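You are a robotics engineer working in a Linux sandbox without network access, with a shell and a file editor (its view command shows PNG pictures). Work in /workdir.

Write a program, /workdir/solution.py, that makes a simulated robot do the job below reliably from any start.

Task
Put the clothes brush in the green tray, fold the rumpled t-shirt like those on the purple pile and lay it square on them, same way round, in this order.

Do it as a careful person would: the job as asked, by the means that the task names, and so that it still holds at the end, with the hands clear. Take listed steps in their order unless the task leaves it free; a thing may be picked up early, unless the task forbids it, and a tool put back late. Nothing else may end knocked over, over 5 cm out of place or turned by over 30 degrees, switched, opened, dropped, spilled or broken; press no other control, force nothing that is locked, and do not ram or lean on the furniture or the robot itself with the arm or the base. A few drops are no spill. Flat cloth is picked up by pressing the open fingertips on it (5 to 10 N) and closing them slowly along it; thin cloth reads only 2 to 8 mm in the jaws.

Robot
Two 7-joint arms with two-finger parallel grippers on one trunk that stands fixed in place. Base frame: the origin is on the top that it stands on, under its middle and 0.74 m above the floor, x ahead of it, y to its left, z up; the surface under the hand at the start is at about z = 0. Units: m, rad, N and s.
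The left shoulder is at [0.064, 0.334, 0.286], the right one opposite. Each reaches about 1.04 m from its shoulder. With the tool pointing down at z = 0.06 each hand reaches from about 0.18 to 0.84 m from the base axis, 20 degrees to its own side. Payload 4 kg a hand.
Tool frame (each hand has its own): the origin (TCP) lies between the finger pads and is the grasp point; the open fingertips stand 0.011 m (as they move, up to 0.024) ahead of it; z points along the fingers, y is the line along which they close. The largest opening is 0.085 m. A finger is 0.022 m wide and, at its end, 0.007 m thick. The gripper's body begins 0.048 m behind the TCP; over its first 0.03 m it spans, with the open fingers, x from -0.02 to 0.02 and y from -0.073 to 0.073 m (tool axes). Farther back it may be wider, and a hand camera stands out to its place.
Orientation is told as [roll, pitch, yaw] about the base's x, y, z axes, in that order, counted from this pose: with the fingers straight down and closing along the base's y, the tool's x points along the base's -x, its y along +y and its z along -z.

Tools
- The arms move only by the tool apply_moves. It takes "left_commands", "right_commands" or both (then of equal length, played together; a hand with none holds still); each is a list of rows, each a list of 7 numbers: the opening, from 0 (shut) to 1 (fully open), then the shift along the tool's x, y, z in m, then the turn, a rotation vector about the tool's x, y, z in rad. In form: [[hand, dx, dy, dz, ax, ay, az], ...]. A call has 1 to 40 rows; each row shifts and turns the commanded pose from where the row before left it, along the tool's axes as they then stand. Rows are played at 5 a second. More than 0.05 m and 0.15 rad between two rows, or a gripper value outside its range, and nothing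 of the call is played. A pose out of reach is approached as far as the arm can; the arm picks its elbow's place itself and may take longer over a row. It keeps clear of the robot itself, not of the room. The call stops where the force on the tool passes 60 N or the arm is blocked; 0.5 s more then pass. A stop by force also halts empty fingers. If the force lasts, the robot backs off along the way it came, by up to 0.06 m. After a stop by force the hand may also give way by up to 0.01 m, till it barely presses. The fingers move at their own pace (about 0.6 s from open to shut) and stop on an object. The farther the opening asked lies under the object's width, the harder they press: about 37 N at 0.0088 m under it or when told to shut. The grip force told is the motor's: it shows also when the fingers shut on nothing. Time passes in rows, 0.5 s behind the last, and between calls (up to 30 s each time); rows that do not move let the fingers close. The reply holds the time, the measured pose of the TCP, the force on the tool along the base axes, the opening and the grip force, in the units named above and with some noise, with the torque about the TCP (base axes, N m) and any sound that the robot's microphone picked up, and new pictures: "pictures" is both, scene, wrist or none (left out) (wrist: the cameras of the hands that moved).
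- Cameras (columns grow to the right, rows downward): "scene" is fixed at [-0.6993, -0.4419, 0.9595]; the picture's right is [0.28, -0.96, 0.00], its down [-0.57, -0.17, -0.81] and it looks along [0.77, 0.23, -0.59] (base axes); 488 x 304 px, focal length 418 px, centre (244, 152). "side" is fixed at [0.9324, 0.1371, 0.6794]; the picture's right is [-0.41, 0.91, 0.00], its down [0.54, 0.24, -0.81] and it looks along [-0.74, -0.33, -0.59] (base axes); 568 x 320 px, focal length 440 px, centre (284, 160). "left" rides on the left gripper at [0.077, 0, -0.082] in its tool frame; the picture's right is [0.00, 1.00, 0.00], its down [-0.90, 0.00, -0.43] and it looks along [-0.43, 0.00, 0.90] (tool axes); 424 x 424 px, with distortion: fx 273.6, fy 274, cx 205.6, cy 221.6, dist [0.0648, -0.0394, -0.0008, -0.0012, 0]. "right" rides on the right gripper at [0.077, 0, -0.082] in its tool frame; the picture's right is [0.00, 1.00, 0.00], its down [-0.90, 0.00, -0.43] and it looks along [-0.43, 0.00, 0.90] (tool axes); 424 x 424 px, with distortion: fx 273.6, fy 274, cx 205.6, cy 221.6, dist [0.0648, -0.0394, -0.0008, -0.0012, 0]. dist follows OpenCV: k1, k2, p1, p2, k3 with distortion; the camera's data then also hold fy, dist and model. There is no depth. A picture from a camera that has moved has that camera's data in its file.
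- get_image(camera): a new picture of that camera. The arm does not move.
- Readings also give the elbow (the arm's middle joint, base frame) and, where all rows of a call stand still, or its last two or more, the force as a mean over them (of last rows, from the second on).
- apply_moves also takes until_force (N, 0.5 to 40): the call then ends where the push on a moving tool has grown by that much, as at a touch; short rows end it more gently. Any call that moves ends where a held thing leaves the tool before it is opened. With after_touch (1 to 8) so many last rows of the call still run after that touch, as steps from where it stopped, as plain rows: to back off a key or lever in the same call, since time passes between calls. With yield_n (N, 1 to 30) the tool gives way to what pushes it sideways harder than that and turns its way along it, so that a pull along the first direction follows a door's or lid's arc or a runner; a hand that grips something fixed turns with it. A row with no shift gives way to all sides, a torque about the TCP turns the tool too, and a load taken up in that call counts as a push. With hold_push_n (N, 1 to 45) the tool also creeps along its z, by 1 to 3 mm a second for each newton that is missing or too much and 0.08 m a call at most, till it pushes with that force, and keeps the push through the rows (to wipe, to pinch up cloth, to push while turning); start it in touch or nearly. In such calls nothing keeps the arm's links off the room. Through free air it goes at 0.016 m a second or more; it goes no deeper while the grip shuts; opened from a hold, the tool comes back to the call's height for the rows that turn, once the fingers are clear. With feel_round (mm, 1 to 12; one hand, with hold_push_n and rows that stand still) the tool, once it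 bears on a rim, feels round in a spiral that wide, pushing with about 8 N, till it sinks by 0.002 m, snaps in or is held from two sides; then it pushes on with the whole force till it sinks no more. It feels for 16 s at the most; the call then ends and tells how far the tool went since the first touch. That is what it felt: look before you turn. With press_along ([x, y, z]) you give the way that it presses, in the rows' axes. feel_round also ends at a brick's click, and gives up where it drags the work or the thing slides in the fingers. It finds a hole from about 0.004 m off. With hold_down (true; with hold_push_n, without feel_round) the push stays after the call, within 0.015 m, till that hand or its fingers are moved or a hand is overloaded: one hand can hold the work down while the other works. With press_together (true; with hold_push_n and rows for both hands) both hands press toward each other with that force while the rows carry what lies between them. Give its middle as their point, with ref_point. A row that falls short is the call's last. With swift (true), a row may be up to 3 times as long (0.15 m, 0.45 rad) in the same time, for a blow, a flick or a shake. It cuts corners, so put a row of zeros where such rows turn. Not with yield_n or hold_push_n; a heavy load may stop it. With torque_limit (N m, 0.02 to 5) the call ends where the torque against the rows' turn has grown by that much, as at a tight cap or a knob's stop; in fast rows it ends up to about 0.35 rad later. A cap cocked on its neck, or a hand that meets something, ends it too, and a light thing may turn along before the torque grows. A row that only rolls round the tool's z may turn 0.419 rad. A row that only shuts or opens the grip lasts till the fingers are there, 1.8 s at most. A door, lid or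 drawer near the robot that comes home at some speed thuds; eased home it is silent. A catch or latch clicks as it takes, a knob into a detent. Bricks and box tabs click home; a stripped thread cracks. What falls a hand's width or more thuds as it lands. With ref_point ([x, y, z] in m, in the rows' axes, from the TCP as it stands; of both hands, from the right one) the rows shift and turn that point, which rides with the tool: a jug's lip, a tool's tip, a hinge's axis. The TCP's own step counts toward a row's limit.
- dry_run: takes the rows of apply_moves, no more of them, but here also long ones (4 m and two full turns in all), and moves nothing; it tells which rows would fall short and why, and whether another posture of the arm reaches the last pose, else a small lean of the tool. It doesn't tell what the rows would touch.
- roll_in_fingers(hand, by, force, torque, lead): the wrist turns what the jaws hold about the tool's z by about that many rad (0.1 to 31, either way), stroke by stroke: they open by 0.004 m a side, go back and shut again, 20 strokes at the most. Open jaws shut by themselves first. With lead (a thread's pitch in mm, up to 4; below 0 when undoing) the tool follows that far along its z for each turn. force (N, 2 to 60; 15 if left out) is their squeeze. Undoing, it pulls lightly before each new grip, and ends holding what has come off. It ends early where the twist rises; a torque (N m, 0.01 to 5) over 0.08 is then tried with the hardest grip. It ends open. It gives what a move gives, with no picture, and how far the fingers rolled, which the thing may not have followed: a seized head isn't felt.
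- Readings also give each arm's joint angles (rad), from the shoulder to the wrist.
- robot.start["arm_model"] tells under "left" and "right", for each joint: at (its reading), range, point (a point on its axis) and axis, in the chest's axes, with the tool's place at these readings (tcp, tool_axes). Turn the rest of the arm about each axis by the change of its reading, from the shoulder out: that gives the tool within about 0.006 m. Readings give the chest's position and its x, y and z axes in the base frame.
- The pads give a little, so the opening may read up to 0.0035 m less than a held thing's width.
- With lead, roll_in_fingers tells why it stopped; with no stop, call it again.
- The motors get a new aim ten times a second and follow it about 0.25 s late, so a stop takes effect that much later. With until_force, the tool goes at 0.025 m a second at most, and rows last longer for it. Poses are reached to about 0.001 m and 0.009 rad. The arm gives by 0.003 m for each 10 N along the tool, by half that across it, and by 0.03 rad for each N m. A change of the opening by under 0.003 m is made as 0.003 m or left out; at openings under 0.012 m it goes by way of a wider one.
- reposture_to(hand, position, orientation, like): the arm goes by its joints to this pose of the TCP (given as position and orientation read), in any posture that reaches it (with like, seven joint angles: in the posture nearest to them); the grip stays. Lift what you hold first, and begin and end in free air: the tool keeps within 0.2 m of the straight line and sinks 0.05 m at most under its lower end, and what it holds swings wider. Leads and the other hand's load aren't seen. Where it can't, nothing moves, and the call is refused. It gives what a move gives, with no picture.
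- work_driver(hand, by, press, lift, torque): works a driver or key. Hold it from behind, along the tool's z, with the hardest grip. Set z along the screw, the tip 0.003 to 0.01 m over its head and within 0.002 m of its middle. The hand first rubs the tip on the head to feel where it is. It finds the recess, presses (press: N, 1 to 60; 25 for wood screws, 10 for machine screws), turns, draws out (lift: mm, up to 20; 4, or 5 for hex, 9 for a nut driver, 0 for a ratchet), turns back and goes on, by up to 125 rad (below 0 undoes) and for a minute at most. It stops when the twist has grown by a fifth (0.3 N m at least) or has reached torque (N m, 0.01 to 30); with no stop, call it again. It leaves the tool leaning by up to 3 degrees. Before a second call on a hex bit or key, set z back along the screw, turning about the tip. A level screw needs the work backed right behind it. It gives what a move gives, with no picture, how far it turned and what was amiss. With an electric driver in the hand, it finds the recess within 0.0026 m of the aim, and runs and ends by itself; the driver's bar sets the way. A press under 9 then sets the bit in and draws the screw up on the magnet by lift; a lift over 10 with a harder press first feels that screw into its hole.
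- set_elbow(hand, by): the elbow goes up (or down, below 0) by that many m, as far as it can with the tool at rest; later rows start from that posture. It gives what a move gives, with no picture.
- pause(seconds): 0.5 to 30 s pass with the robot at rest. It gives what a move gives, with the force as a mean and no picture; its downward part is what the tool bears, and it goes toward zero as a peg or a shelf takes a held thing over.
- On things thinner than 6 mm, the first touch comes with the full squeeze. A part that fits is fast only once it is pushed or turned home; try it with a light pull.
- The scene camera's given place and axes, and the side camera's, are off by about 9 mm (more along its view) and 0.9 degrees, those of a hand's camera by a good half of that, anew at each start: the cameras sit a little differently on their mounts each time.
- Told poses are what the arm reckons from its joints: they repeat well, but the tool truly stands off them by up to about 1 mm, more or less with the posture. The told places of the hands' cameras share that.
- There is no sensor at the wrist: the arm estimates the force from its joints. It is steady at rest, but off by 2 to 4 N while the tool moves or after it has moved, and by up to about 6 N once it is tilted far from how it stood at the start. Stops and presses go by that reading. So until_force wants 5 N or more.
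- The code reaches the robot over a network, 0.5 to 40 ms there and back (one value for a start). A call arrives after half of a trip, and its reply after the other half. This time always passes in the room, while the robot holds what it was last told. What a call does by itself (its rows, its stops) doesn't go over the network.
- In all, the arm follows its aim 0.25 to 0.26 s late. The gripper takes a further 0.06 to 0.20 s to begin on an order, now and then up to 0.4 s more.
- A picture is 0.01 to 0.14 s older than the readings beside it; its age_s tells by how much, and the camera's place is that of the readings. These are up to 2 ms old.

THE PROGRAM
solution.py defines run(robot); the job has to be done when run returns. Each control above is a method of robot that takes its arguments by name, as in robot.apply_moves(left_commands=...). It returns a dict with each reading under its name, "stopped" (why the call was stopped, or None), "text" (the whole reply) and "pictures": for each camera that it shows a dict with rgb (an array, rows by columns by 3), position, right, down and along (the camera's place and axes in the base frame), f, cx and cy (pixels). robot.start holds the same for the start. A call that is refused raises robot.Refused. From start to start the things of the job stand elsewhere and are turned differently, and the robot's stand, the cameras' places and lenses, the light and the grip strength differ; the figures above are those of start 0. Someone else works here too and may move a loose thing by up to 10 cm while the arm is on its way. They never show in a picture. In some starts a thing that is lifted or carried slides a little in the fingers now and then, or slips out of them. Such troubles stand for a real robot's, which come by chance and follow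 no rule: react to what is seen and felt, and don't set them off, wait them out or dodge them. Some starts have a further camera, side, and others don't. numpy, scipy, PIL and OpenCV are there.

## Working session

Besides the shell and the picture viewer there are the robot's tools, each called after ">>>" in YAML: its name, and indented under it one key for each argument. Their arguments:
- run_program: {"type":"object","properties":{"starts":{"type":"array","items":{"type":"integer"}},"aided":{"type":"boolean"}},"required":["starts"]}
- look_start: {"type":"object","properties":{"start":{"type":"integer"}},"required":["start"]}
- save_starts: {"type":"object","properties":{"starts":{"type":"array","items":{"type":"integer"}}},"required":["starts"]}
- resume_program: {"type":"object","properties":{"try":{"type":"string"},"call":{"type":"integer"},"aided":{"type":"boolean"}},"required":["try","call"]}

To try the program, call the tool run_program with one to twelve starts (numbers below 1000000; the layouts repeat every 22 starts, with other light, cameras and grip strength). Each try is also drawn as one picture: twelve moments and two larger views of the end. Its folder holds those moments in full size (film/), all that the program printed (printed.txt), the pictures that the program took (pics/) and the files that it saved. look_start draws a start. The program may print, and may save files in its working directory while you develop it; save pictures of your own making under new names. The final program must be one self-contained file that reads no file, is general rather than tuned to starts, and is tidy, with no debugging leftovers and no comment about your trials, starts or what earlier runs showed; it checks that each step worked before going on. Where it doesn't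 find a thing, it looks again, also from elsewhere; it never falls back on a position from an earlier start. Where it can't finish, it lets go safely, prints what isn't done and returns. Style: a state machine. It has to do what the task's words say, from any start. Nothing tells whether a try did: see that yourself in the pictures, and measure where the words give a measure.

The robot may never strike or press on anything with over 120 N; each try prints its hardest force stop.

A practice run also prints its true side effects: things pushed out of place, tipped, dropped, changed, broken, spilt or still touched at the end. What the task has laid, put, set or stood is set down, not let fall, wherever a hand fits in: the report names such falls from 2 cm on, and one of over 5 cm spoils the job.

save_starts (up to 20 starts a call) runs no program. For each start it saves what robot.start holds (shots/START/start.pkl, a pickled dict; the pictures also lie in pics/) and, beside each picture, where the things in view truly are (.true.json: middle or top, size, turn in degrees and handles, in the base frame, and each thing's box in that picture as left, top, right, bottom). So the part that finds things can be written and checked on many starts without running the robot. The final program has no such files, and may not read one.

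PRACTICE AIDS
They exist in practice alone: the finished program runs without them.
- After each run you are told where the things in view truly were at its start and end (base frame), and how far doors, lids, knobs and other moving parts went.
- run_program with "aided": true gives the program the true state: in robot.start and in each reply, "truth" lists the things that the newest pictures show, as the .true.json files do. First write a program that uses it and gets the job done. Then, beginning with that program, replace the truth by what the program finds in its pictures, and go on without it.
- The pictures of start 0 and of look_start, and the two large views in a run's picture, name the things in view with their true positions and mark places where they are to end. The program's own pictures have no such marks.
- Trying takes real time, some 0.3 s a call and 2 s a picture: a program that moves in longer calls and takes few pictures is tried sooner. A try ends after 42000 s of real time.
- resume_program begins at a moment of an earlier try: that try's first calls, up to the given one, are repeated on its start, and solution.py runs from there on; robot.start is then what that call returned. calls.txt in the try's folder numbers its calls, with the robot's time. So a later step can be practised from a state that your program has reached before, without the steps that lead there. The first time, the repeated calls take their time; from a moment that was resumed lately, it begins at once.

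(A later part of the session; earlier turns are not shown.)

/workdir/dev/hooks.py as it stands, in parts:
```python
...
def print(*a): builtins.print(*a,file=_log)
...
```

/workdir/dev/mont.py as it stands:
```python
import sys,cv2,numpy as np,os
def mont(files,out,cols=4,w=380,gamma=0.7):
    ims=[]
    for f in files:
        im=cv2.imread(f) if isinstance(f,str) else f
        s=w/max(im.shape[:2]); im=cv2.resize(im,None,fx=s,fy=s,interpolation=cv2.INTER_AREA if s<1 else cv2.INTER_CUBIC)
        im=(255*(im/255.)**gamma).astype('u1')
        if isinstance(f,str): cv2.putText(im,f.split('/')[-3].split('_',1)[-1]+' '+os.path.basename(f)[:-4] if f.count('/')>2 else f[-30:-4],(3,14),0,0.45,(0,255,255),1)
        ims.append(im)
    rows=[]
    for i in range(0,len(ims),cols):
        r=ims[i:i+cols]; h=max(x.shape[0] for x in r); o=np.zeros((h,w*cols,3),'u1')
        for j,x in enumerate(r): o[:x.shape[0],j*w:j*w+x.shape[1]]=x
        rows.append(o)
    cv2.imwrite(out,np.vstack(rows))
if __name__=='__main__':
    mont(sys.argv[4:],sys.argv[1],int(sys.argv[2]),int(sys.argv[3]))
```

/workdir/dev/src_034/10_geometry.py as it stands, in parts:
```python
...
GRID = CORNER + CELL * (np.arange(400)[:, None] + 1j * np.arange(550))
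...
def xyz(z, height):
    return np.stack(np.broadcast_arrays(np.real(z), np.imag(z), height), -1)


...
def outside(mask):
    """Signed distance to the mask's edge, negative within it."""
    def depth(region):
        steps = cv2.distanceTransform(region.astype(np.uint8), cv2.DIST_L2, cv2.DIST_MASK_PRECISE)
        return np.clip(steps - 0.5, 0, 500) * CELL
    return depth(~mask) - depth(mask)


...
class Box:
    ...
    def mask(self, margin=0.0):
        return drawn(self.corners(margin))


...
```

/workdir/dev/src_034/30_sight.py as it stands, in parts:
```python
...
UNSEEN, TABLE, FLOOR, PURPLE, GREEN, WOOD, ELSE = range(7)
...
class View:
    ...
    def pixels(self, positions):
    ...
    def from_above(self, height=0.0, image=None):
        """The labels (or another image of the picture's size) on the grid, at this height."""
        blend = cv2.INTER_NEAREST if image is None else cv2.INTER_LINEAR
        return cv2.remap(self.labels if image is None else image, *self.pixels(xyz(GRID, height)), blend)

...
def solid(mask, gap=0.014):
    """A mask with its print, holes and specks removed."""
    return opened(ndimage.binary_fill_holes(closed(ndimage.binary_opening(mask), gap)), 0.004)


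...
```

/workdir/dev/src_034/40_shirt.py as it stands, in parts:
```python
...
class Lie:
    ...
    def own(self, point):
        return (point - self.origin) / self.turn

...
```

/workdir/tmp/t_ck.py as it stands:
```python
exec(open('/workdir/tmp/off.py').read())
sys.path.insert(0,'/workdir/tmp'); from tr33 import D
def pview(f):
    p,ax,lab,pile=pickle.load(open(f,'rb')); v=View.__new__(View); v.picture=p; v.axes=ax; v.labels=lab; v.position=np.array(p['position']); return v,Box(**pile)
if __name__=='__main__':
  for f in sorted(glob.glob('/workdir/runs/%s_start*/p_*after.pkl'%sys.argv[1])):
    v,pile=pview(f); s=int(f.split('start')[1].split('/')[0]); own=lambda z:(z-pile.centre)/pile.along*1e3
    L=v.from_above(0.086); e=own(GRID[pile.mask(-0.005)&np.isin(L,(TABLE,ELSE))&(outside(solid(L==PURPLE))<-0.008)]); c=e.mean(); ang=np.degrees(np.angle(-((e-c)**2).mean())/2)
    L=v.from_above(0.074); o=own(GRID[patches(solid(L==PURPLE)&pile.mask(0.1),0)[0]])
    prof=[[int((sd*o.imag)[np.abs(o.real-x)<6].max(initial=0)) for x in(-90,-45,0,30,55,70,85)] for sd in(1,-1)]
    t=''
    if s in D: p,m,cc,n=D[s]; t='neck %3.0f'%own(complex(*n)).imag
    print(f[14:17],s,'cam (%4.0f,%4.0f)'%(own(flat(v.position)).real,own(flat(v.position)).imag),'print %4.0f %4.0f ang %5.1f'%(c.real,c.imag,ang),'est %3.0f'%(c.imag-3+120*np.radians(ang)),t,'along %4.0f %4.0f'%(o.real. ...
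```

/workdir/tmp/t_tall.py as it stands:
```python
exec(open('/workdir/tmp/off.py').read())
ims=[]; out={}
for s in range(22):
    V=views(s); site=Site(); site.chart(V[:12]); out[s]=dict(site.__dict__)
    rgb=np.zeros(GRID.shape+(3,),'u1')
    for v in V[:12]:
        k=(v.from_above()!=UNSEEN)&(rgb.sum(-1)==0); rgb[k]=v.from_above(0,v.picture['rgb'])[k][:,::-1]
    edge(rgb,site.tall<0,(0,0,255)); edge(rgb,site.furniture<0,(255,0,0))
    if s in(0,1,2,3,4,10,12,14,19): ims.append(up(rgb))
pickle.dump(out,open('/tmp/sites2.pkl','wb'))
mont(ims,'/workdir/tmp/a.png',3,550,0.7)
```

```bash
cd /workdir; cat dev/src/30_sight.py
```

```text
# ----------------------------------------------------------------------------- seeing

UNSEEN, TABLE, FLOOR, PURPLE, GREEN, WOOD, ELSE = range(7)
WOODEN = (WOOD, FLOOR)  # pale wood has the colour of the floor
PILE_HEIGHT, TRAY_HEIGHT, BRUSH_HEIGHT, FURNITURE_HEIGHT = 0.062, 0.025, 0.034, 0.13
PILE_LENGTH, PILE_WIDTH, TRAY_LENGTH, TRAY_WIDTH = 0.229, 0.189, 0.212, 0.132
# A folded shirt from above, collar towards +x.
PILE_OUTLINE = np.array([-0.11, -0.107 - 0.083j, 0.09 - 0.09j, 0.109 - 0.049j, 0.098, 0.109 + 0.049j, 0.09 + 0.09j,
                         -0.107 + 0.083j])
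MOUNT_PLAY = np.array([0.003, 0.003, 0.005, 0.006, 0.006, 0.006])  # a hand camera's usual shift and turn
FREE_ROWS = 250  # the fingers cover the hand cameras' pictures below this row


def colours(rgb):
    """Warmth, greenness and brightness; the first two do not depend on the exposure."""
    red, green, blue = np.moveaxis(cv2.GaussianBlur(np.float32(rgb), (0, 0), 1.0) + 4, -1, 0)
    return np.log(red / blue), np.log(green * green / (red * blue)), (red + green + blue) / 3


def table_colour(pictures):
    """Warmth and greenness of the table, the least warm of the large bright surfaces."""
    warmth, greenness, brightness = np.concatenate([colours(p["rgb"][:FREE_ROWS]) for p in pictures], 1)
    bright = (brightness > 0.6 * np.percentile(brightness, 90)) & (np.abs(greenness) < 0.4) & (warmth > -0.3)
    table = bright & (np.abs(warmth - np.percentile(warmth[bright], 10)) < 0.08)
    return np.median(warmth[table]), np.median(greenness[table])


class View:
    """A hand camera's picture, with each pixel sorted by what it shows."""

    def __init__(self, picture, robot_balls, finger_width, white, error=np.zeros(6)):
        self.picture = picture
        self.mount(error)
        warmth, greenness, brightness = colours(picture["rgb"])
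        warmth, greenness = warmth - white[0], greenness - white[1]
        neutral = (np.abs(warmth) < 0.2) & (np.abs(greenness) < 0.2)
        self.light = brightness / (np.percentile(brightness[neutral], 90) if neutral.any() else 128)
        self.labels = np.select(
            [neutral & (self.light > 0.35),
             (greenness < -0.55) & (np.abs(warmth) < 0.45),
             greenness > 0.7,
             (warmth > 0.25) & (warmth < 0.76) & (np.abs(greenness - 0.1) < 0.2) & (self.light > 0.25),
             (warmth > 0.7) & (greenness > -0.1) & (self.light > 0.35)],
            [TABLE, PURPLE, GREEN, FLOOR, WOOD], ELSE).astype(np.uint8)
        self.hide_robot(robot_balls, finger_width)

    def mount(self, error):
        """Correct the camera's told place and axes by a shift and a turn in its own frame."""
        axes = np.array([self.picture["right"], self.picture["down"], self.picture["along"]])
        self.position = self.picture["position"] + error[:3] @ axes
        self.axes = Rotation.from_rotvec(error[3:]).as_matrix().T @ axes
        return self

    def grain(self, blur):
        """The fine shading of the table in this picture."""
        table = np.float32(self.labels == TABLE)
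        fine, coarse = (cv2.GaussianBlur(np.log(self.light) * table, (0, 0), size)
                        / (cv2.GaussianBlur(table, (0, 0), size) + 1e-6) for size in (blur, 3 * blur))
        return fine - coarse

    def hide_robot(self, balls, finger_width):
        self.labels[-14:] = UNSEEN
        if finger_width > 0.08:
            self.labels[FREE_ROWS:, :118] = self.labels[FREE_ROWS:, 292:] = UNSEEN
        else:
            self.labels[FREE_ROWS - 10:] = UNSEEN
        for first, second in zip(balls[:-1], balls[1:]):
            for ball in np.linspace(first, second, 4) if np.linalg.norm(first - second) < 0.13 else [first]:
                offset = self.axes @ (ball[:3] - self.position)
                if offset[2] > 0.08 and np.hypot(*offset[:2]) < 1.3 * offset[2]:
                    radius = self.picture["f"] * (ball[3] + 0.008) * np.linalg.norm(offset) / offset[2] ** 2
                    cv2.circle(self.labels, [int(v) for v in self.pixels(ball[:3])], int(radius), UNSEEN, -1)

    def pixels(self, positions):
        offset = (positions - self.position) @ self.axes.T
        x, y = np.clip(np.moveaxis(offset[..., :2] / np.maximum(offset[..., 2:], 1e-3), -1, 0), -1.3, 1.3)
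        k1, k2, p1, p2, k3 = self.picture.get("dist", np.zeros(5))
        r2 = x * x + y * y
        gain = 1 + r2 * (k1 + r2 * (k2 + r2 * k3))
        x, y = x * gain + 2 * p1 * x * y + p2 * (r2 + 2 * x * x), y * gain + p1 * (r2 + 2 * y * y) + 2 * p2 * x * y
        return (np.float32(x * self.picture["f"] + self.picture["cx"]),
                np.float32(y * self.picture.get("fy", self.picture["f"]) + self.picture["cy"]))

    def from_above(self, height=0.0, image=None):
        """The labels (or another image of the picture's size) on the grid, at this height."""
        blend = cv2.INTER_NEAREST if image is None else cv2.INTER_LINEAR
        return cv2.remap(self.labels if image is None else image, *self.pixels(xyz(GRID, height)), blend)

    def shadow(self, box, height):
        """The cells that a box of this height covers or hides."""
        eye = flat(self.position)
        top = eye + (box.corners(0.012) - eye) * self.position[2] / (self.position[2] - height)
        return drawn(hull(np.append(box.corners(0.012), top)))


def merged(views, height=0.0):
    """Labels on the grid, each from the first view that sees the cell."""
    labels = np.zeros(GRID.shape, np.uint8)
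    for view in views:
        labels = np.where(labels == UNSEEN, view.from_above(height), labels)
    return labels


def solid(mask, gap=0.014):
    """A mask with its print, holes and specks removed."""
    return opened(ndimage.binary_fill_holes(closed(ndimage.binary_opening(mask), gap)), 0.004)


def mounting_error(views):
    """A camera's shift and turn on its mount: those that make the table's grain agree in all its views."""
    bare = np.array([outside(view.from_above() != TABLE) > 0.025 for view in views])[:, ::2, ::2]
    shared = bare.sum(0) > 1
    if shared.sum() < 300:
        return np.zeros(6)
    bare, points, error = bare[:, shared], xyz(GRID[::2, ::2][shared], 0), np.zeros(6)

    def disagreement(guess):
        shades = np.array([ndimage.map_coordinates(grain, view.mount(guess * MOUNT_PLAY).pixels(points)[::-1], order=1)
                           for view, grain in zip(views, grains)])
        return (shades - (shades * bare).sum(0) / bare.sum(0))[bare]

    for blur in (4, 4, 4, 4, 2.5, 2.5, 2.5, 2.5, 1.5, 1.5, 1.5, 1.5, 1.5, 1.5):
        grains = [view.grain(blur) for view in views]
        misfit = disagreement(error)
        weight = 1 / np.hypot(9 * np.median(np.abs(misfit)) + 1e-6, 3 * misfit)
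        slopes = 2 * weight * [disagreement(error + step) - disagreement(error - step) for step in np.eye(6) / 4]
        error -= 1.6 * np.linalg.solve(slopes @ slopes.T + np.eye(6), slopes @ (weight * misfit) + error)
    return error * MOUNT_PLAY if np.abs(error).max() < 5 else np.zeros(6)


def camera_pose(point, height, yaw, pitch=0.0):
    """The tool's pose that puts its camera there, looking down with the picture's top towards `yaw`."""
    axes = tool_axes(yaw, (CAMERA_PITCH + pitch) * np.exp(1j * np.asarray(yaw)))
    return xyz(point, height) - axes @ CAMERA_IN_TOOL, axes


class Eyes:
    """Takes the hand cameras to where they see what is asked for."""

    def __init__(self, robot, arms):
        self.robot, self.arms = robot, arms
        self.white, self.error = {}, {}

    def shoot(self, hand):
        balls = np.vstack([body(hand, self.arms.joints(hand))[:9], body(OTHER[hand], self.arms.joints(OTHER[hand])),
                           MAST_BALLS])
        return self.robot.get_image(camera=hand)["pictures"][hand], balls, self.arms.width(hand)

    def view(self, hand):
        return View(*self.shoot(hand), self.white[hand], self.error[hand])

    def survey(self, distance=0.3):
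        """Views all round both arms. They also tell each camera's colours and how it sits."""
        shots = {hand: [] for hand in HANDS}
        for swings, yaw in (((0.2, 0.2), 0.55), ((0.2, 0.2), -0.55), ((1.1, -0.4), 0), ((1.1, -1.1), 0),
                            ((-0.4, 1.1), 0), ((-1.1, 1.1), 0)):
            goals = {}
            for hand, swing, side in zip(HANDS, swings, (1, -1)):
                goals[hand] = camera_pose(BASE[hand] + distance * np.exp(1j * side * swing), 0.64,
                                          side * (swing + yaw))
            self.arms.travel(goals)
            for hand in HANDS:
                shots[hand].append(self.shoot(hand))
        for hand in HANDS:
            self.white[hand] = table_colour([shot[0] for shot in shots[hand]])
            self.error[hand] = mounting_error([View(*shot, self.white[hand]) for shot in shots[hand]])
        return [View(*shot, self.white[hand], self.error[hand]) for hand in HANDS for shot in shots[hand]]

    def look(self, points, height=0.66, unlike=()):
        """One view that shows as many of the points as can be, from elsewhere than the views `unlike`."""
        points = np.atleast_1d(points)
        points = points[::len(points) // 80 + 1]
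        distance, swing, yaw, pitch = (values.ravel() for values in np.meshgrid(
            np.arange(0.18, 0.8, 0.05), np.arange(-1.5, 1.55, 0.15), [-0.5, 0, 0.5], [-0.35, -0.15, 0, 0.2]))
        options = []
        for hand in HANDS:
            eye = BASE[hand] + distance * np.exp(1j * swing)
            positions, axes = camera_pose(eye, height, swing + yaw, pitch)
            joints, strain = posture(hand, positions, axes)
            rays = (xyz(points, 0) - xyz(eye, height)[:, None]) @ axes @ turn_about(1, -CAMERA_PITCH)
            up, side = rays[..., 0] / rays[..., 2], np.abs(rays[..., 1] / rays[..., 2])
            missed = np.minimum(ramp(up, 0.55, 0.8) + ramp(up, 0.08, -0.1) + ramp(side, 0.5, 0.74), 1).mean(1)
            behind = np.minimum(ramp(off_segment(BASE[OTHER[hand]], eye[:, None], points), 0.12, 0.05), 1).mean(1)
            cost = 6 * (missed + behind) + 2 * strain + np.abs(points.mean() - eye) / height
            for view in unlike:
                cost += 3 * (np.abs(flat(view.position) - eye) < 0.12)
            balls = body(hand, joints, Arms.ELBOW_SLACK)
            room = np.minimum(self.arms.site.gap(balls), gap_between(balls, body(OTHER[hand], RESTS[OTHER[hand]])))
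            best = np.argmin(cost + 99 * (room < 0.04))
            options.append((cost[best] + 4 * self.arms.holds(hand), hand, positions[best], axes[best]))
        _, hand, position, axes = min(options, key=lambda option: option[0])
        self.arms.travel({hand: (position, axes)})
        return self.view(hand)


def fit_outline(outline, mask, unseen, near, search, along=0j):
    """Where, near a point, the points of an outline lie best on a mask's edge: centre, direction and misfit.

    If `along` is given, the direction is roughly that.
    """
    distance, seen = outside(mask), outside(unseen) > 0.012

    def misfit(params):
        place, turn = params[:, :1] + 1j * params[:, 1:2], np.exp(1j * params[:, 2:])
        edge, inner = (place + turn * outline * scale for scale in (1, 0.6))
        return (np.where(at(seen, edge), np.minimum(np.abs(between_cells(distance, edge)), 0.014), 0.012).mean(1)
                + 0.03 * (at(seen, inner) & ~at(mask, inner)).mean(1)
                + 0.004 * abs(along) * ramp(np.abs(np.angle(turn[:, 0] * np.conj(along))), 0.6, 1.2))

    guesses = np.random.default_rng(0).uniform(-1, 1, (3000, 3)) * [search, search, np.pi] + [near.real, near.imag, 0]
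    (x, y, angle), cost = minimise(misfit, guesses, [0.012, 0.012, 0.12], keep=8)
    return complex(x, y), np.exp(1j * angle), cost


def find_tray(views, within):
    """The green tray's rim, or None."""
    labels = merged(views, TRAY_HEIGHT - 0.004)
    rim = Box(0j, 1, TRAY_LENGTH, TRAY_WIDTH)
    for patch in patches(solid(labels == GREEN, 0.03) & within, 0.015):
        centre, along, misfit = fit_outline(spaced(rim.corners(), 48), patch, labels == UNSEEN, GRID[patch].mean(), 0.03)
        if misfit < 0.006:
            return replace(rim, centre=centre, along=along)
    return None


def find_brush(views, within, height):
    """The brush's wooden back, taken to be at this height; or None."""
    labels = merged(views, height)
    for patch in patches(opened(closed(np.isin(labels, WOODEN), 0.004), 0.004) & within, 0.0015):
        box = Box.around(patch)
        if 0.115 < box.length < 0.19 and box.width < 0.075 and np.mean(labels[patch] == WOOD) > 0.15:
            return box
    return None


def print_on(pile, labels):
    """The middle of the print that shows on the pile, or None."""
    emblem = pile.mask(-0.018) & np.isin(labels, (TABLE, ELSE))
    return GRID[emblem].mean() if area(emblem) > 3e-4 else None


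def stack_in(view, pile):
    """The silhouette of the pile and what lies on it, at the height of one more shirt."""
    purple = opened((view.from_above(PILE_HEIGHT + 0.012) == PURPLE) | pile.mask(-0.02), 0.004)
    return patches(purple & pile.mask(0.1), 0)[0]


def find_pile(views, near, search=0.12):
    """The pile near a point, with `along` towards its collar, and how ill the outline fits."""
    top, foot = merged(views, PILE_HEIGHT - 0.012), merged(views, 0.01)
    gap = 0.025 if area((top == WOOD) & (np.abs(GRID - near) < 0.12)) > 0.002 else 0.008
    purple = solid(np.isin(top, (PURPLE, WOOD)), gap) & solid(np.isin(foot, (PURPLE, WOOD, UNSEEN)), gap)
    outline = spaced(PILE_OUTLINE, 48)
    centre, along, misfit = fit_outline(outline, purple, top == UNSEEN, near, search)
    emblem = print_on(Box(centre, along, PILE_WIDTH, PILE_WIDTH), top)
    if emblem is not None and abs(centre - emblem) > 0.012:
        centre, along, misfit = fit_outline(outline, purple, top == UNSEEN, centre, 0.03, unit(centre - emblem))
    return Box(centre, along, PILE_LENGTH, PILE_WIDTH), misfit


def pick_out_pile(views, within):
    """Of the purple things in view, the one that is squared up or has the brush on it; or None."""
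    top, options = merged(views, PILE_HEIGHT), [(0.01, None)]
    for patch in patches(opened(solid(np.isin(top, (PURPLE, WOOD)) & within), 0.03), 0.02):
        if area(patch & (top == PURPLE)) > 0.012:
            near = GRID[patch].mean()
            pile, misfit = find_pile(sorted(views, key=lambda view: abs(flat(view.position) - near)), near, 0.2)
            options.append((misfit - 0.006 * (area(pile.mask() & (top == WOOD)) > 0.002), pile))
    return min(options, key=lambda option: option[0])[1]


class Site:
    """The table top and what stands on it."""

    def __init__(self):
        self.surface = np.zeros(GRID.shape, bool)
        self.furniture, self.tall = np.zeros(GRID.shape), np.ones(GRID.shape)  # distances from them
        self.obstacles = [(self.furniture, FURNITURE_HEIGHT)]
        self.pile = self.tray = self.clear = self.room = self.ease = None

    def chart(self, views):
        """Find the table top, and the furniture on and around it. What stands beyond the table may be tall."""
        labels = np.array([view.from_above() for view in views])
        seen = (labels != UNSEEN).sum(0)

        def mostly(*kinds):
            return np.isin(labels, kinds).sum(0) > 0.5 * seen

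        things = solid(np.isin(labels, (PURPLE, GREEN)).sum(0) > 0.25 * seen, 0.035)
        robot = np.min([np.abs(GRID - point) for point in (0, *BASE.values())], 0) < 0.1
        tops = patches(opened(closed(mostly(TABLE) | things | robot, 0.015), 0.03), 0.2)
        bare = opened(mostly(TABLE), 0.015) & (tops[0] if tops else False)
        if area(bare) < 0.1:
            raise Setback("the table was not found")
        extent = drawn(hull(GRID[bare]))
        self.surface = tops[0] & extent
        furniture = opened(~self.surface & ~(mostly(FLOOR, TABLE) & ~extent), 0.008)
        own_space = np.min([np.abs(GRID - base) for base in BASE.values()], 0) < 0.42
        beyond = (outside(extent) > 0.06) & (outside(opened(furniture & (seen > 0), 0.012)) < 0.1)
        self.furniture, self.tall = outside(furniture), outside(beyond & ~own_space)
        self.obstacles = [(self.furniture, FURNITURE_HEIGHT), (self.tall, 2.0)]

    def within(self, margin=0.03):
        return outside(self.surface) < margin

    def arrange(self, pile, tray):
        """Note where the pile and the tray stand, and so where cloth may lie and hands may work."""
        self.pile, self.tray = pile, tray
        off_pile, off_tray, edge = outside(pile.mask(0.006)), outside(tray.mask()), -outside(self.surface)
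        self.obstacles[2:] = [(off_pile, PILE_HEIGHT), (off_tray, BRUSH_HEIGHT + 0.004)]
        self.clear = np.min([self.furniture, off_pile, off_tray,
                             *(np.abs(GRID - point) - 0.055 for point in (0, *BASE.values()))], 0)
        self.room = np.minimum(self.clear, edge + 0.015)
        cramped = (ramp(self.furniture, 0.11, 0.06) + ramp(off_pile, 0.06, 0.025) + ramp(off_tray, 0.05, 0.02)
                   + ramp(edge, 0.045, 0.015))
        self.ease = {}
        for hand, base in BASE.items():
            reach = np.abs(GRID - base)
            self.ease[hand] = np.minimum(9, cramped + ramp(reach, 0.66, 0.85) + ramp(reach, 0.28, 0.16)
                                         + ramp(off_segment(0, base, GRID), 0.18, 0.115)
                                         + ramp(off_segment(BASE[OTHER[hand]], base, GRID), 0.2, 0.13))

    def gap(self, balls):
        """The least room between an arm and the site, the mast or its own fixed column."""
        own = gap_between(balls[..., -len(HAND_BALLS):, :], balls[..., :4, :]) - 0.04
        balls = balls[..., 4:, :]
        cells, heights = cell(flat(balls)), balls[..., 2]
        gaps = np.min([np.hypot(np.maximum(distance[cells], 0), np.maximum(heights - height, 0))
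                       for distance, height in self.obstacles], 0) - balls[..., 3]
        table = (heights - balls[..., 3])[..., :-FINGER_BALLS]
        return np.min([gaps.min(-1), table.min(-1), gap_between(balls, MAST_BALLS) - 0.01, own], 0)
```

```bash
cd /workdir; cat tmp/t_ck2.py; cat tmp/tr33.py | cut -c1-260 | head -40; grep -h "TRUTH patted" runs/034_*/log.txt | cut -c1-260; ls runs/034_*/p_*after.png
```

```text
import sys; sys.path.insert(0,'/workdir/tmp')
exec(open('/workdir/tmp/t_ck.py').read().split("if __name__")[0])
for f in sorted(glob.glob('/workdir/runs/%s_start*/p_*after.pkl'%sys.argv[1])):
    view,pile=pview(f); b,_=pview([g for g in sorted(glob.glob(f[:f.rindex('/')]+'/p_*before.pkl')) if g<f][-1]); pm=stack_in(b,pile)&pile.mask(0.03); pp=print_on(pile,b.from_above(PILE_HEIGHT))
    stack, emblem = stack_in(view, pile), print_on(pile, view.from_above(PILE_HEIGHT + 0.024))
    so = stack & ~pile.mask(0.016) & (outside(pm) > 0.004); width = np.ptp(np.quantile(cross(pile.along, GRID[stack]), [0.001, 0.999])); sh=(emblem-pp)/pile.along
    print(f[14:26],'out',so.sum(),(stack & ~pile.mask(0.016)).sum(),'width %.0f'%(1e3*width),'pile %.0f'%(1e3*np.ptp(cross(pile.along,GRID[pm]))),'shift %.0f %.0f'%(1e3*sh.real,1e3*sh.imag),'same view',np.allclose(view.position,b.position,atol=0.01))
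import numpy as np
D={176:((0.279,-0.516,-106),(0.275,-0.513,0.076),[[0.372,-0.485,0.072],[0.342,-0.598,0.067],[0.322,-0.514,0.067],[0.332,-0.537,0.082]],[0.387,-0.556]),
182:((0.262,-0.047,140),(0.268,-0.042,0.077),[[0.235,-0.136,0.071],[0.174,-0.082,0.069],[0.235,-0.077,0.067],[0.29,-0.078,0.096]],[0.196,-0.125]),
188:((0.271,-0.038,108),(0.278,-0.04,0.078),[[0.21,-0.105,0.075],[0.188,-0.056,0.073],[0.214,-0.086,0.071],[0.259,-0.037,0.086]],[0.171,-0.067]),
189:((0.217,-0.062,142),(0.222,-0.058,0.078),[[0.214,-0.152,0.075],[0.162,-0.104,0.077],[0.173,-0.09,0.076],[0.23,-0.115,0.093]],[0.148,-0.145]),
190:((0.515,0.391,26),(0.52,0.382,0.078),[[0.437,0.448,0.067],[0.538,0.487,0.069],[0.526,0.428,0.098],[0.501,0.425,0.067]],[0.457,0.478]),
191:((0.687,0.389,38),(0.688,0.379,0.077),[[0.585,0.404,0.072],[0.655,0.461,0.071],[0.653,0.421,0.067],[0.66,0.384,0.097]],[0.612,0.465]),
192:((0.232,-0.536,-79),(0.223,-0.527,0.075),[[0.285,-0.454,0.069],[0.314,-0.538,0.076],[0.265,-0.469,0.076],[0.299,-0.555,0.081]],[0.338,-0.516]),
193:((0.565,0.411,78),(0.574,0.4,0.077),[[0.483,0.369,0.072],[0.494,0.46,0.067],[0.516,0.412,0.076],[0.531,0.385,0.078]],[0.46,0.423]),
194:((0.273,-0.414,-123),(0.265,-0.414,0.076),[[0.364,-0.417,0.072],[0.312,-0.507,0.067],[0.348,-0.411,0.075],[0.313,-0.447,0.067]],[0.34,-0.504]),
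195:((0.222,0.026,-113),(0.218,0.034,0.077),[[0.327,0.049,0.069],[0.297,-0.02,0.077],[0.269,0.005,0.067],[0.25,0.074,0.096]],[0.321,-0.013]),
196:((0.218,-0.491,-86),(0.211,-0.487,0.077),[[0.286,-0.427,0.08],[0.301,-0.517,0.072],[0.262,-0.474,0.068],[0.249,-0.452,0.099]],[0.329,-0.492])}
def show(D):
  for s,(p,m,c,n) in D.items():
    f=lambda q:(complex(*q[:2])-complex(*p[:2]))/np.exp(1j*np.radians(p[2]+90))*1e3
    g=lambda z:'(%4.0f,%4.0f)'%(z.real,z.imag)
    print(s,'mid',g(f(m)),'neck',g(f(n)),'hem',g(f(c[0])),g(f(c[1])),'sleeves',g(f(c[2])),c[2][2],g(f(c[3])),c[3][2])
if __name__=='__main__': show(D)
  TRUTH patted top 0.103 open 0.27 mid (-7,5,76) neck (111,-8,64) own (63,67,69) (78,-7,68) (58,-4,69) (12,45,91) corners (-113,66,77) (-108,-73,80) (113,-84,65) (89,99,69) {}
  TRUTH patted top 0.1 open 0.27 mid (-1,5,76) neck (110,-5,64) own (84,33,71) (90,-27,72) (47,11,67) (55,52,87) corners (-108,-70,70) (103,-94,69) (96,104,74) (-107,74,74) {}
  TRUTH patted top 0.101 open 0.25 mid (-2,2,76) neck (112,11,66) own (81,25,70) (91,-23,69) (30,-55,83) (31,15,71) corners (-98,-67,76) (106,-76,75) (110,89,69) (-98,72,76) {}
  TRUTH patted top 0.1 open 0.28 mid (-7,0,75) neck (108,-28,63) own (73,42,74) (89,-29,68) (43,-1,73) (19,6,87) corners (-109,-72,85) (102,-99,71) (99,91,71) (-109,70,83) {}
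  TRUTH patted top 0.098 open 0.29 mid (-3,3,75) neck (112,13,63) own (80,53,71) (80,-51,65) (28,8,88) (68,-14,69) corners (-110,70,79) (-108,-78,72) (96,-86,79) (89,118,65) {}
  TRUTH patted top 0.098 open 0.27 mid (-10,8,75) neck (101,21,64) own (90,50,64) (69,-41,72) (44,67,83) (38,-38,78) corners (-113,72,87) (-102,-66,74) (105,-67,73) (85,107,75) {}
  TRUTH patted top 0.1 open 0.28 mid (-9,-3,76) neck (108,-30,64) own (79,19,67) (76,-48,67) (38,5,75) (30,36,91) corners (-120,-71,75) (95,-109,69) (96,79,73) (-98,80,81) {}
  TRUTH patted top 0.099 open 0.27 mid (-5,1,75) neck (110,-12,64) own (75,35,70) (73,-55,71) (46,-11,67) (10,43,84) corners (-107,81,87) (-108,-75,79) (105,-97,81) (88,93,61) {}
  TRUTH patted top 0.095 open 0.26 mid (-3,-5,76) neck (108,-10,64) own (71,14,73) (73,-43,65) (59,14,86) (42,-48,80) corners (-106,-75,81) (108,-86,79) (105,80,73) (-102,75,79) {}
  TRUTH patted top 0.1 open 0.28 mid (-3,8,75) neck (111,6,64) own (83,66,70) (82,-13,64) (69,25,69) (15,17,93) corners (-108,78,79) (-106,-73,78) (96,-104,73) (110,86,80) {}
runs/034_start199/p_08_after.png
runs/034_start199/p_09_after.png
runs/034_start202/p_09_after.png
runs/034_start202/p_10_after.png
runs/034_start203/p_07_after.png
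runs/034_start203/p_08_after.png
runs/034_start206/p_12_after.png
runs/034_start206/p_13_after.png
runs/034_start207/p_13_after.png
runs/034_start207/p_14_after.png
runs/034_start208/p_09_after.png
runs/034_start208/p_10_after.png
runs/034_start209/p_07_after.png
runs/034_start209/p_08_after.png
runs/034_start211/p_07_after.png
runs/034_start211/p_08_after.png
runs/034_start213/p_14_after.png
runs/034_start213/p_15_after.png
runs/034_start219/p_07_after.png
runs/034_start219/p_08_after.png
```

```bash
cd /workdir; cat tmp/t_ck.py | head -20; python3 dev/mont.py tmp/m.png 5 380 runs/034_start199/p_09_after.png runs/034_start202/p_10_after.png runs/034_start203/p_08_after.png runs/034_start206/p_13_after.png runs/034_start207/p_14_after.png runs/034_start208/p_10_after.png runs/034_start209/p_08_after.png runs/034_start211/p_08_after.png runs/034_start213/p_15_after.png runs/034_start219/p_08_after.png
```

```text
exec(open('/workdir/tmp/off.py').read())
sys.path.insert(0,'/workdir/tmp'); from tr33 import D
def pview(f):
    p,ax,lab,pile=pickle.load(open(f,'rb')); v=View.__new__(View); v.picture=p; v.axes=ax; v.labels=lab; v.position=np.array(p['position']); return v,Box(**pile)
if __name__=='__main__':
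  for f in sorted(glob.glob('/workdir/runs/%s_start*/p_*after.pkl'%sys.argv[1])):
    v,pile=pview(f); s=int(f.split('start')[1].split('/')[0]); own=lambda z:(z-pile.centre)/pile.along*1e3
    L=v.from_above(0.086); e=own(GRID[pile.mask(-0.005)&np.isin(L,(TABLE,ELSE))&(outside(solid(L==PURPLE))<-0.008)]); c=e.mean(); ang=np.degrees(np.angle(-((e-c)**2).mean())/2)
    L=v.from_above(0.074); o=own(GRID[patches(solid(L==PURPLE)&pile.mask(0.1),0)[0]])
    prof=[[int((sd*o.imag)[np.abs(o.real-x)<6].max(initial=0)) for x in(-90,-45,0,30,55,70,85)] for sd in(1,-1)]
    t=''
    if s in D: p,m,cc,n=D[s]; t='neck %3.0f'%own(complex(*n)).imag
    print(f[14:17],s,'cam (%4.0f,%4.0f)'%(own(flat(v.position)).real,own(flat(v.position)).imag),'print %4.0f %4.0f ang %5.1f'%(c.real,c.imag,ang),'est %3.0f'%(c.imag-3+120*np.radians(ang)),t,'along %4.0f %4.0f'%(o.real.min(),o.real.max()),prof)
```

View /workdir/tmp/m.png

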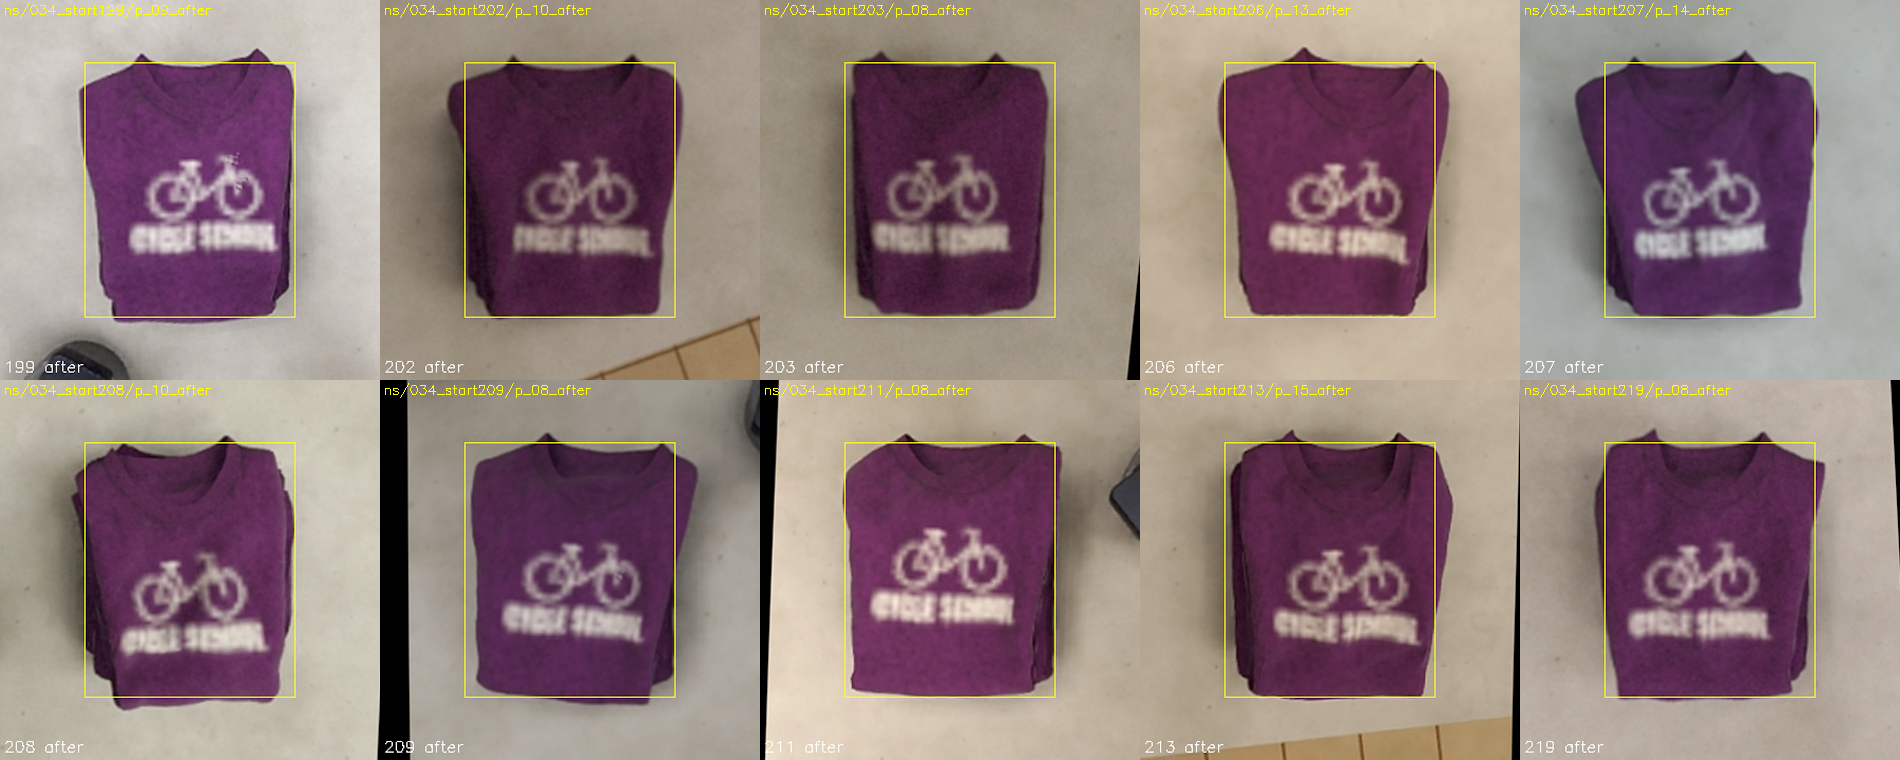

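```bash
cd /workdir; ls /tmp/sites2.pkl || python3 tmp/t_tall.py >/dev/null 2>&1; cat tmp/off.py | head -30; cat > tmp/t_col.py <<'E'
import sys; sys.path.insert(0,'/workdir/tmp')
exec(open('/workdir/tmp/t_ck.py').read().split("if __name__")[0])
import re
rows=[]
for run in ('033','034'):
  for d in sorted(glob.glob('/workdir/runs/%s_start*'%run)):
    fs=sorted(glob.glob(d+'/p_*after.pkl'))
    if not fs: continue
    f=fs[-1]; v,pile=pview(f); s=int(d.split('start')[1]); own=lambda z:(z-pile.centre)/pile.along*1e3
    if run=='033':
        if s not in D: continue
        neck=own(complex(*D[s][3])).imag; mid=own(complex(*D[s][1][:2])).imag
    else:
        l=[l for l in open(d+'/log.txt') if 'TRUTH patted top' in l][-1]; neck=float(re.findall(r'neck \((-?\d+),(-?\d+)',l)[0][1]); mid=float(re.findall(r'mid \((-?\d+),(-?\d+)',l)[0][1])
    L=v.from_above(0.086); e=own(GRID[pile.mask(-0.005)&np.isin(L,(TABLE,ELSE))&(outside(solid(L==PURPLE))<-0.008)]); c=e.mean(); ang=np.degrees(np.angle(-((e-c)**2).mean())/2)
    # collar tips
    ys=np.arange(-0.1,0.1001,0.002); xs=np.arange(0.06,0.15,0.001)
    pts=pile.centre+pile.along*(xs[:,None]+1j*ys)
    lab=cv2.remap(v.labels,*v.pixels(xyz(pts,0.068)),cv2.INTER_NEAREST); h=(lab==PURPLE).sum(0).astype(float)
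    peak=h-ndimage.gaussian_filter1d(h,6,mode='nearest')
    peak=ndimage.maximum_filter1d(peak,3)
    k=26; sc=peak[:-2*k]+peak[2*k:]; sc=ndimage.gaussian_filter1d(sc,1); cc=ys[k:-k]; ok=np.abs(cc)<0.04
    est=cc[ok][sc[ok].argmax()]*1e3
    print(run,s,'true neck %4.0f mid %4.0f'%(neck,mid),'tips %4.0f (%.1f)'%(est,sc[ok].max()),'print %4.0f ang %5.1f est %4.0f'%(c.imag,ang,c.imag-3+120*np.radians(ang)))
    rows.append((neck,est,c.imag,ang))
r=np.array(rows); A=np.column_stack([r[:,2],r[:,3],np.ones(len(r))]); w=np.linalg.lstsq(A,r[:,0],rcond=None)[0]; print(w,np.std(A@w-r[:,0]),np.std(r[:,1]-r[:,0]),np.mean(r[:,1]-r[:,0]))
E
python3 tmp/t_col.py
```

```text
/tmp/sites2.pkl
import glob,pickle,json,sys,time
sys.path.insert(0,'/workdir/dev')
from mont import mont
for f in sorted(glob.glob('/workdir/dev/src/[1-5]*.py')): exec(compile(open(f).read(),f,'exec'))
np.set_printoptions(precision=3,suppress=True,linewidth=200)
def load(s): return pickle.load(open(glob.glob(f'/workdir/runs/00[89]_start{s}/survey.pkl')[0],'rb'))
def truth(s):
    T={}
    for c in('scene','side','left','right'):
        for t in json.load(open(f'/workdir/shots/{s}/pics/000_{c}.true.json'))['things']:
            n=t['name']
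            if n.startswith('folded') and t['centre'][2]<0.05: continue
            T.setdefault(n,{}).update(t)
    return T
def toolpose(p):
    y=p['right']; x=-0.902*p['down']-0.431*p['along']; R=np.stack([x,y,np.cross(x,y)],1); return p['position']-R@CAMERA_IN_TOOL,R
def views(s):
    V=load(s); P=[r['pictures'][h] for h,r in V]; white={h:table_colour([p for p,(g,_) in zip(P[:12],V) if g==h]) for h in HANDS}; out=[]
    for i,(h,r) in enumerate(V):
        o=P[i^1] if i<12 else P[0 if h=='right' else 1]
        balls=np.vstack([body(h,posture(h,*toolpose(P[i]))[0])[:9],body(OTHER[h],posture(OTHER[h],*toolpose(o))[0],0.1),MAST_BALLS])
        out.append(View(P[i],balls,0.085,white[h]))
    return out
def px(z): i=(np.asarray(z)-CORNER)/CELL; return np.int32(np.round(np.stack([i.imag,i.real],-1)))
def poly(im,z,col,closed_=True): cv2.polylines(im,[px(z)],closed_,col,1)
def edge(im,m,col): cv2.drawContours(im,cv2.findContours(m.astype('u1'),cv2.RETR_LIST,cv2.CHAIN_APPROX_NONE)[0],-1,col,1)
def up(im): return np.ascontiguousarray(im[::-1,::-1])
PAL=np.array([(0,0,0),(200,200,200),(90,140,170),(140,30,140),(40,160,40),(0,140,255),(120,60,30)],'u1')
def true_site(s):
    site=Site(); site.__dict__.update(pickle.load(open('/tmp/sites2.pkl','rb'))[s])
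033 176 true neck   -4 mid    5 tips  -12 (11.7) print   -9 ang   4.8 est   -2
033 182 true neck   -3 mid   -1 tips  -34 (13.6) print    3 ang  -0.4 est   -1
033 188 true neck  -12 mid    1 tips   30 (16.0) print    1 ang   0.7 est   -1
033 189 true neck   -9 mid   -1 tips  -34 (16.4) print   -3 ang   0.9 est   -4
033 190 true neck   15 mid    1 tips   38 (12.4) print    8 ang   2.2 est   10
033 191 true neck   10 mid    5 tips  -40 (11.8) print   -2 ang   3.6 est    2
033 192 true neck   -6 mid    7 tips   -4 (11.6) print   -3 ang   2.4 est   -1
033 193 true neck    4 mid    5 tips  -22 (12.4) print   16 ang   3.6 est   20
033 194 true neck  -42 mid   -7 tips  -34 (11.2) print  -15 ang  -0.4 est  -19
033 195 true neck   -1 mid    5 tips  -34 (17.3) print    3 ang   3.2 est    7
033 196 true neck   -9 mid    5 tips  -34 (16.3) print   -7 ang   2.8 est   -5
034 199 true neck   -8 mid    5 tips  -36 (16.5) print  -14 ang   4.7 est   -7
034 202 true neck   -5 mid    5 tips   -4 (9.2) print   -5 ang  -1.5 est  -11
034 203 true neck   11 mid    2 tips   32 (19.5) print   10 ang   2.0 est   11
034 206 true neck  -28 mid    0 tips   38 (11.2) print  -12 ang  -1.9 est  -19
034 207 true neck   13 mid    3 tips   16 (11.9) print   13 ang  10.1 est   31
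034 208 true neck   21 mid    8 tips  -22 (10.4) print    2 ang  -0.3 est   -1
034 209 true neck  -30 mid   -3 tips   30 (11.6) print  -10 ang   4.2 est   -4
034 211 true neck  -12 mid    1 tips  -40 (17.0) print    1 ang   1.2 est    0
034 213 true neck  -10 mid   -5 tips  -16 (10.4) print  -12 ang  -1.1 est  -17
034 219 true neck    6 mid    8 tips    2 (13.2) print    8 ang   2.7 est   10
[ 1.226  0.504 -4.104] 10.08798959121597 31.281331331871908 -3.8696430304498812
```

```bash
cd /workdir; sed -i 's/peak=h-ndimage.gaussian_filter1d(h,6,mode=.nearest.)/peak=ndimage.white_tophat(h,11)/' tmp/t_col.py; python3 tmp/t_col.py; python3 dev/mont.py tmp/m.png 6 320 $(for d in runs/033_start*; do ls $d/p_*after.png 2>/dev/null| tail -1; done)
```

```text
033 176 true neck   -4 mid    5 tips  -12 (13.8) print   -9 ang   4.8 est   -2
033 182 true neck   -3 mid   -1 tips    2 (15.6) print    3 ang  -0.4 est   -1
033 188 true neck  -12 mid    1 tips  -10 (11.8) print    1 ang   0.7 est   -1
033 189 true neck   -9 mid   -1 tips   -6 (9.3) print   -3 ang   0.9 est   -4
033 190 true neck   15 mid    1 tips   14 (12.1) print    8 ang   2.2 est   10
033 191 true neck   10 mid    5 tips    4 (14.4) print   -2 ang   3.6 est    2
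033 192 true neck   -6 mid    7 tips   -6 (14.8) print   -3 ang   2.4 est   -1
033 193 true neck    4 mid    5 tips   14 (10.9) print   16 ang   3.6 est   20
033 194 true neck  -42 mid   -7 tips  -34 (13.6) print  -15 ang  -0.4 est  -19
033 195 true neck   -1 mid    5 tips    0 (14.1) print    3 ang   3.2 est    7
033 196 true neck   -9 mid    5 tips   -6 (15.6) print   -7 ang   2.8 est   -5
034 199 true neck   -8 mid    5 tips   -8 (14.8) print  -14 ang   4.7 est   -7
034 202 true neck   -5 mid    5 tips   -4 (10.3) print   -5 ang  -1.5 est  -11
034 203 true neck   11 mid    2 tips   10 (13.6) print   10 ang   2.0 est   11
034 206 true neck  -28 mid    0 tips  -30 (12.7) print  -12 ang  -1.9 est  -19
034 207 true neck   13 mid    3 tips   16 (11.6) print   13 ang  10.1 est   31
034 208 true neck   21 mid    8 tips   14 (8.9) print    2 ang  -0.3 est   -1
034 209 true neck  -30 mid   -3 tips  -30 (12.8) print  -10 ang   4.2 est   -4
034 211 true neck  -12 mid    1 tips  -14 (11.8) print    1 ang   1.2 est    0
034 213 true neck  -10 mid   -5 tips  -16 (13.9) print  -12 ang  -1.1 est  -17
034 219 true neck    6 mid    8 tips    2 (14.1) print    8 ang   2.7 est   10
[ 1.226  0.504 -4.104] 10.08798959121597 4.550333960840209 -0.06011922092606771
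```

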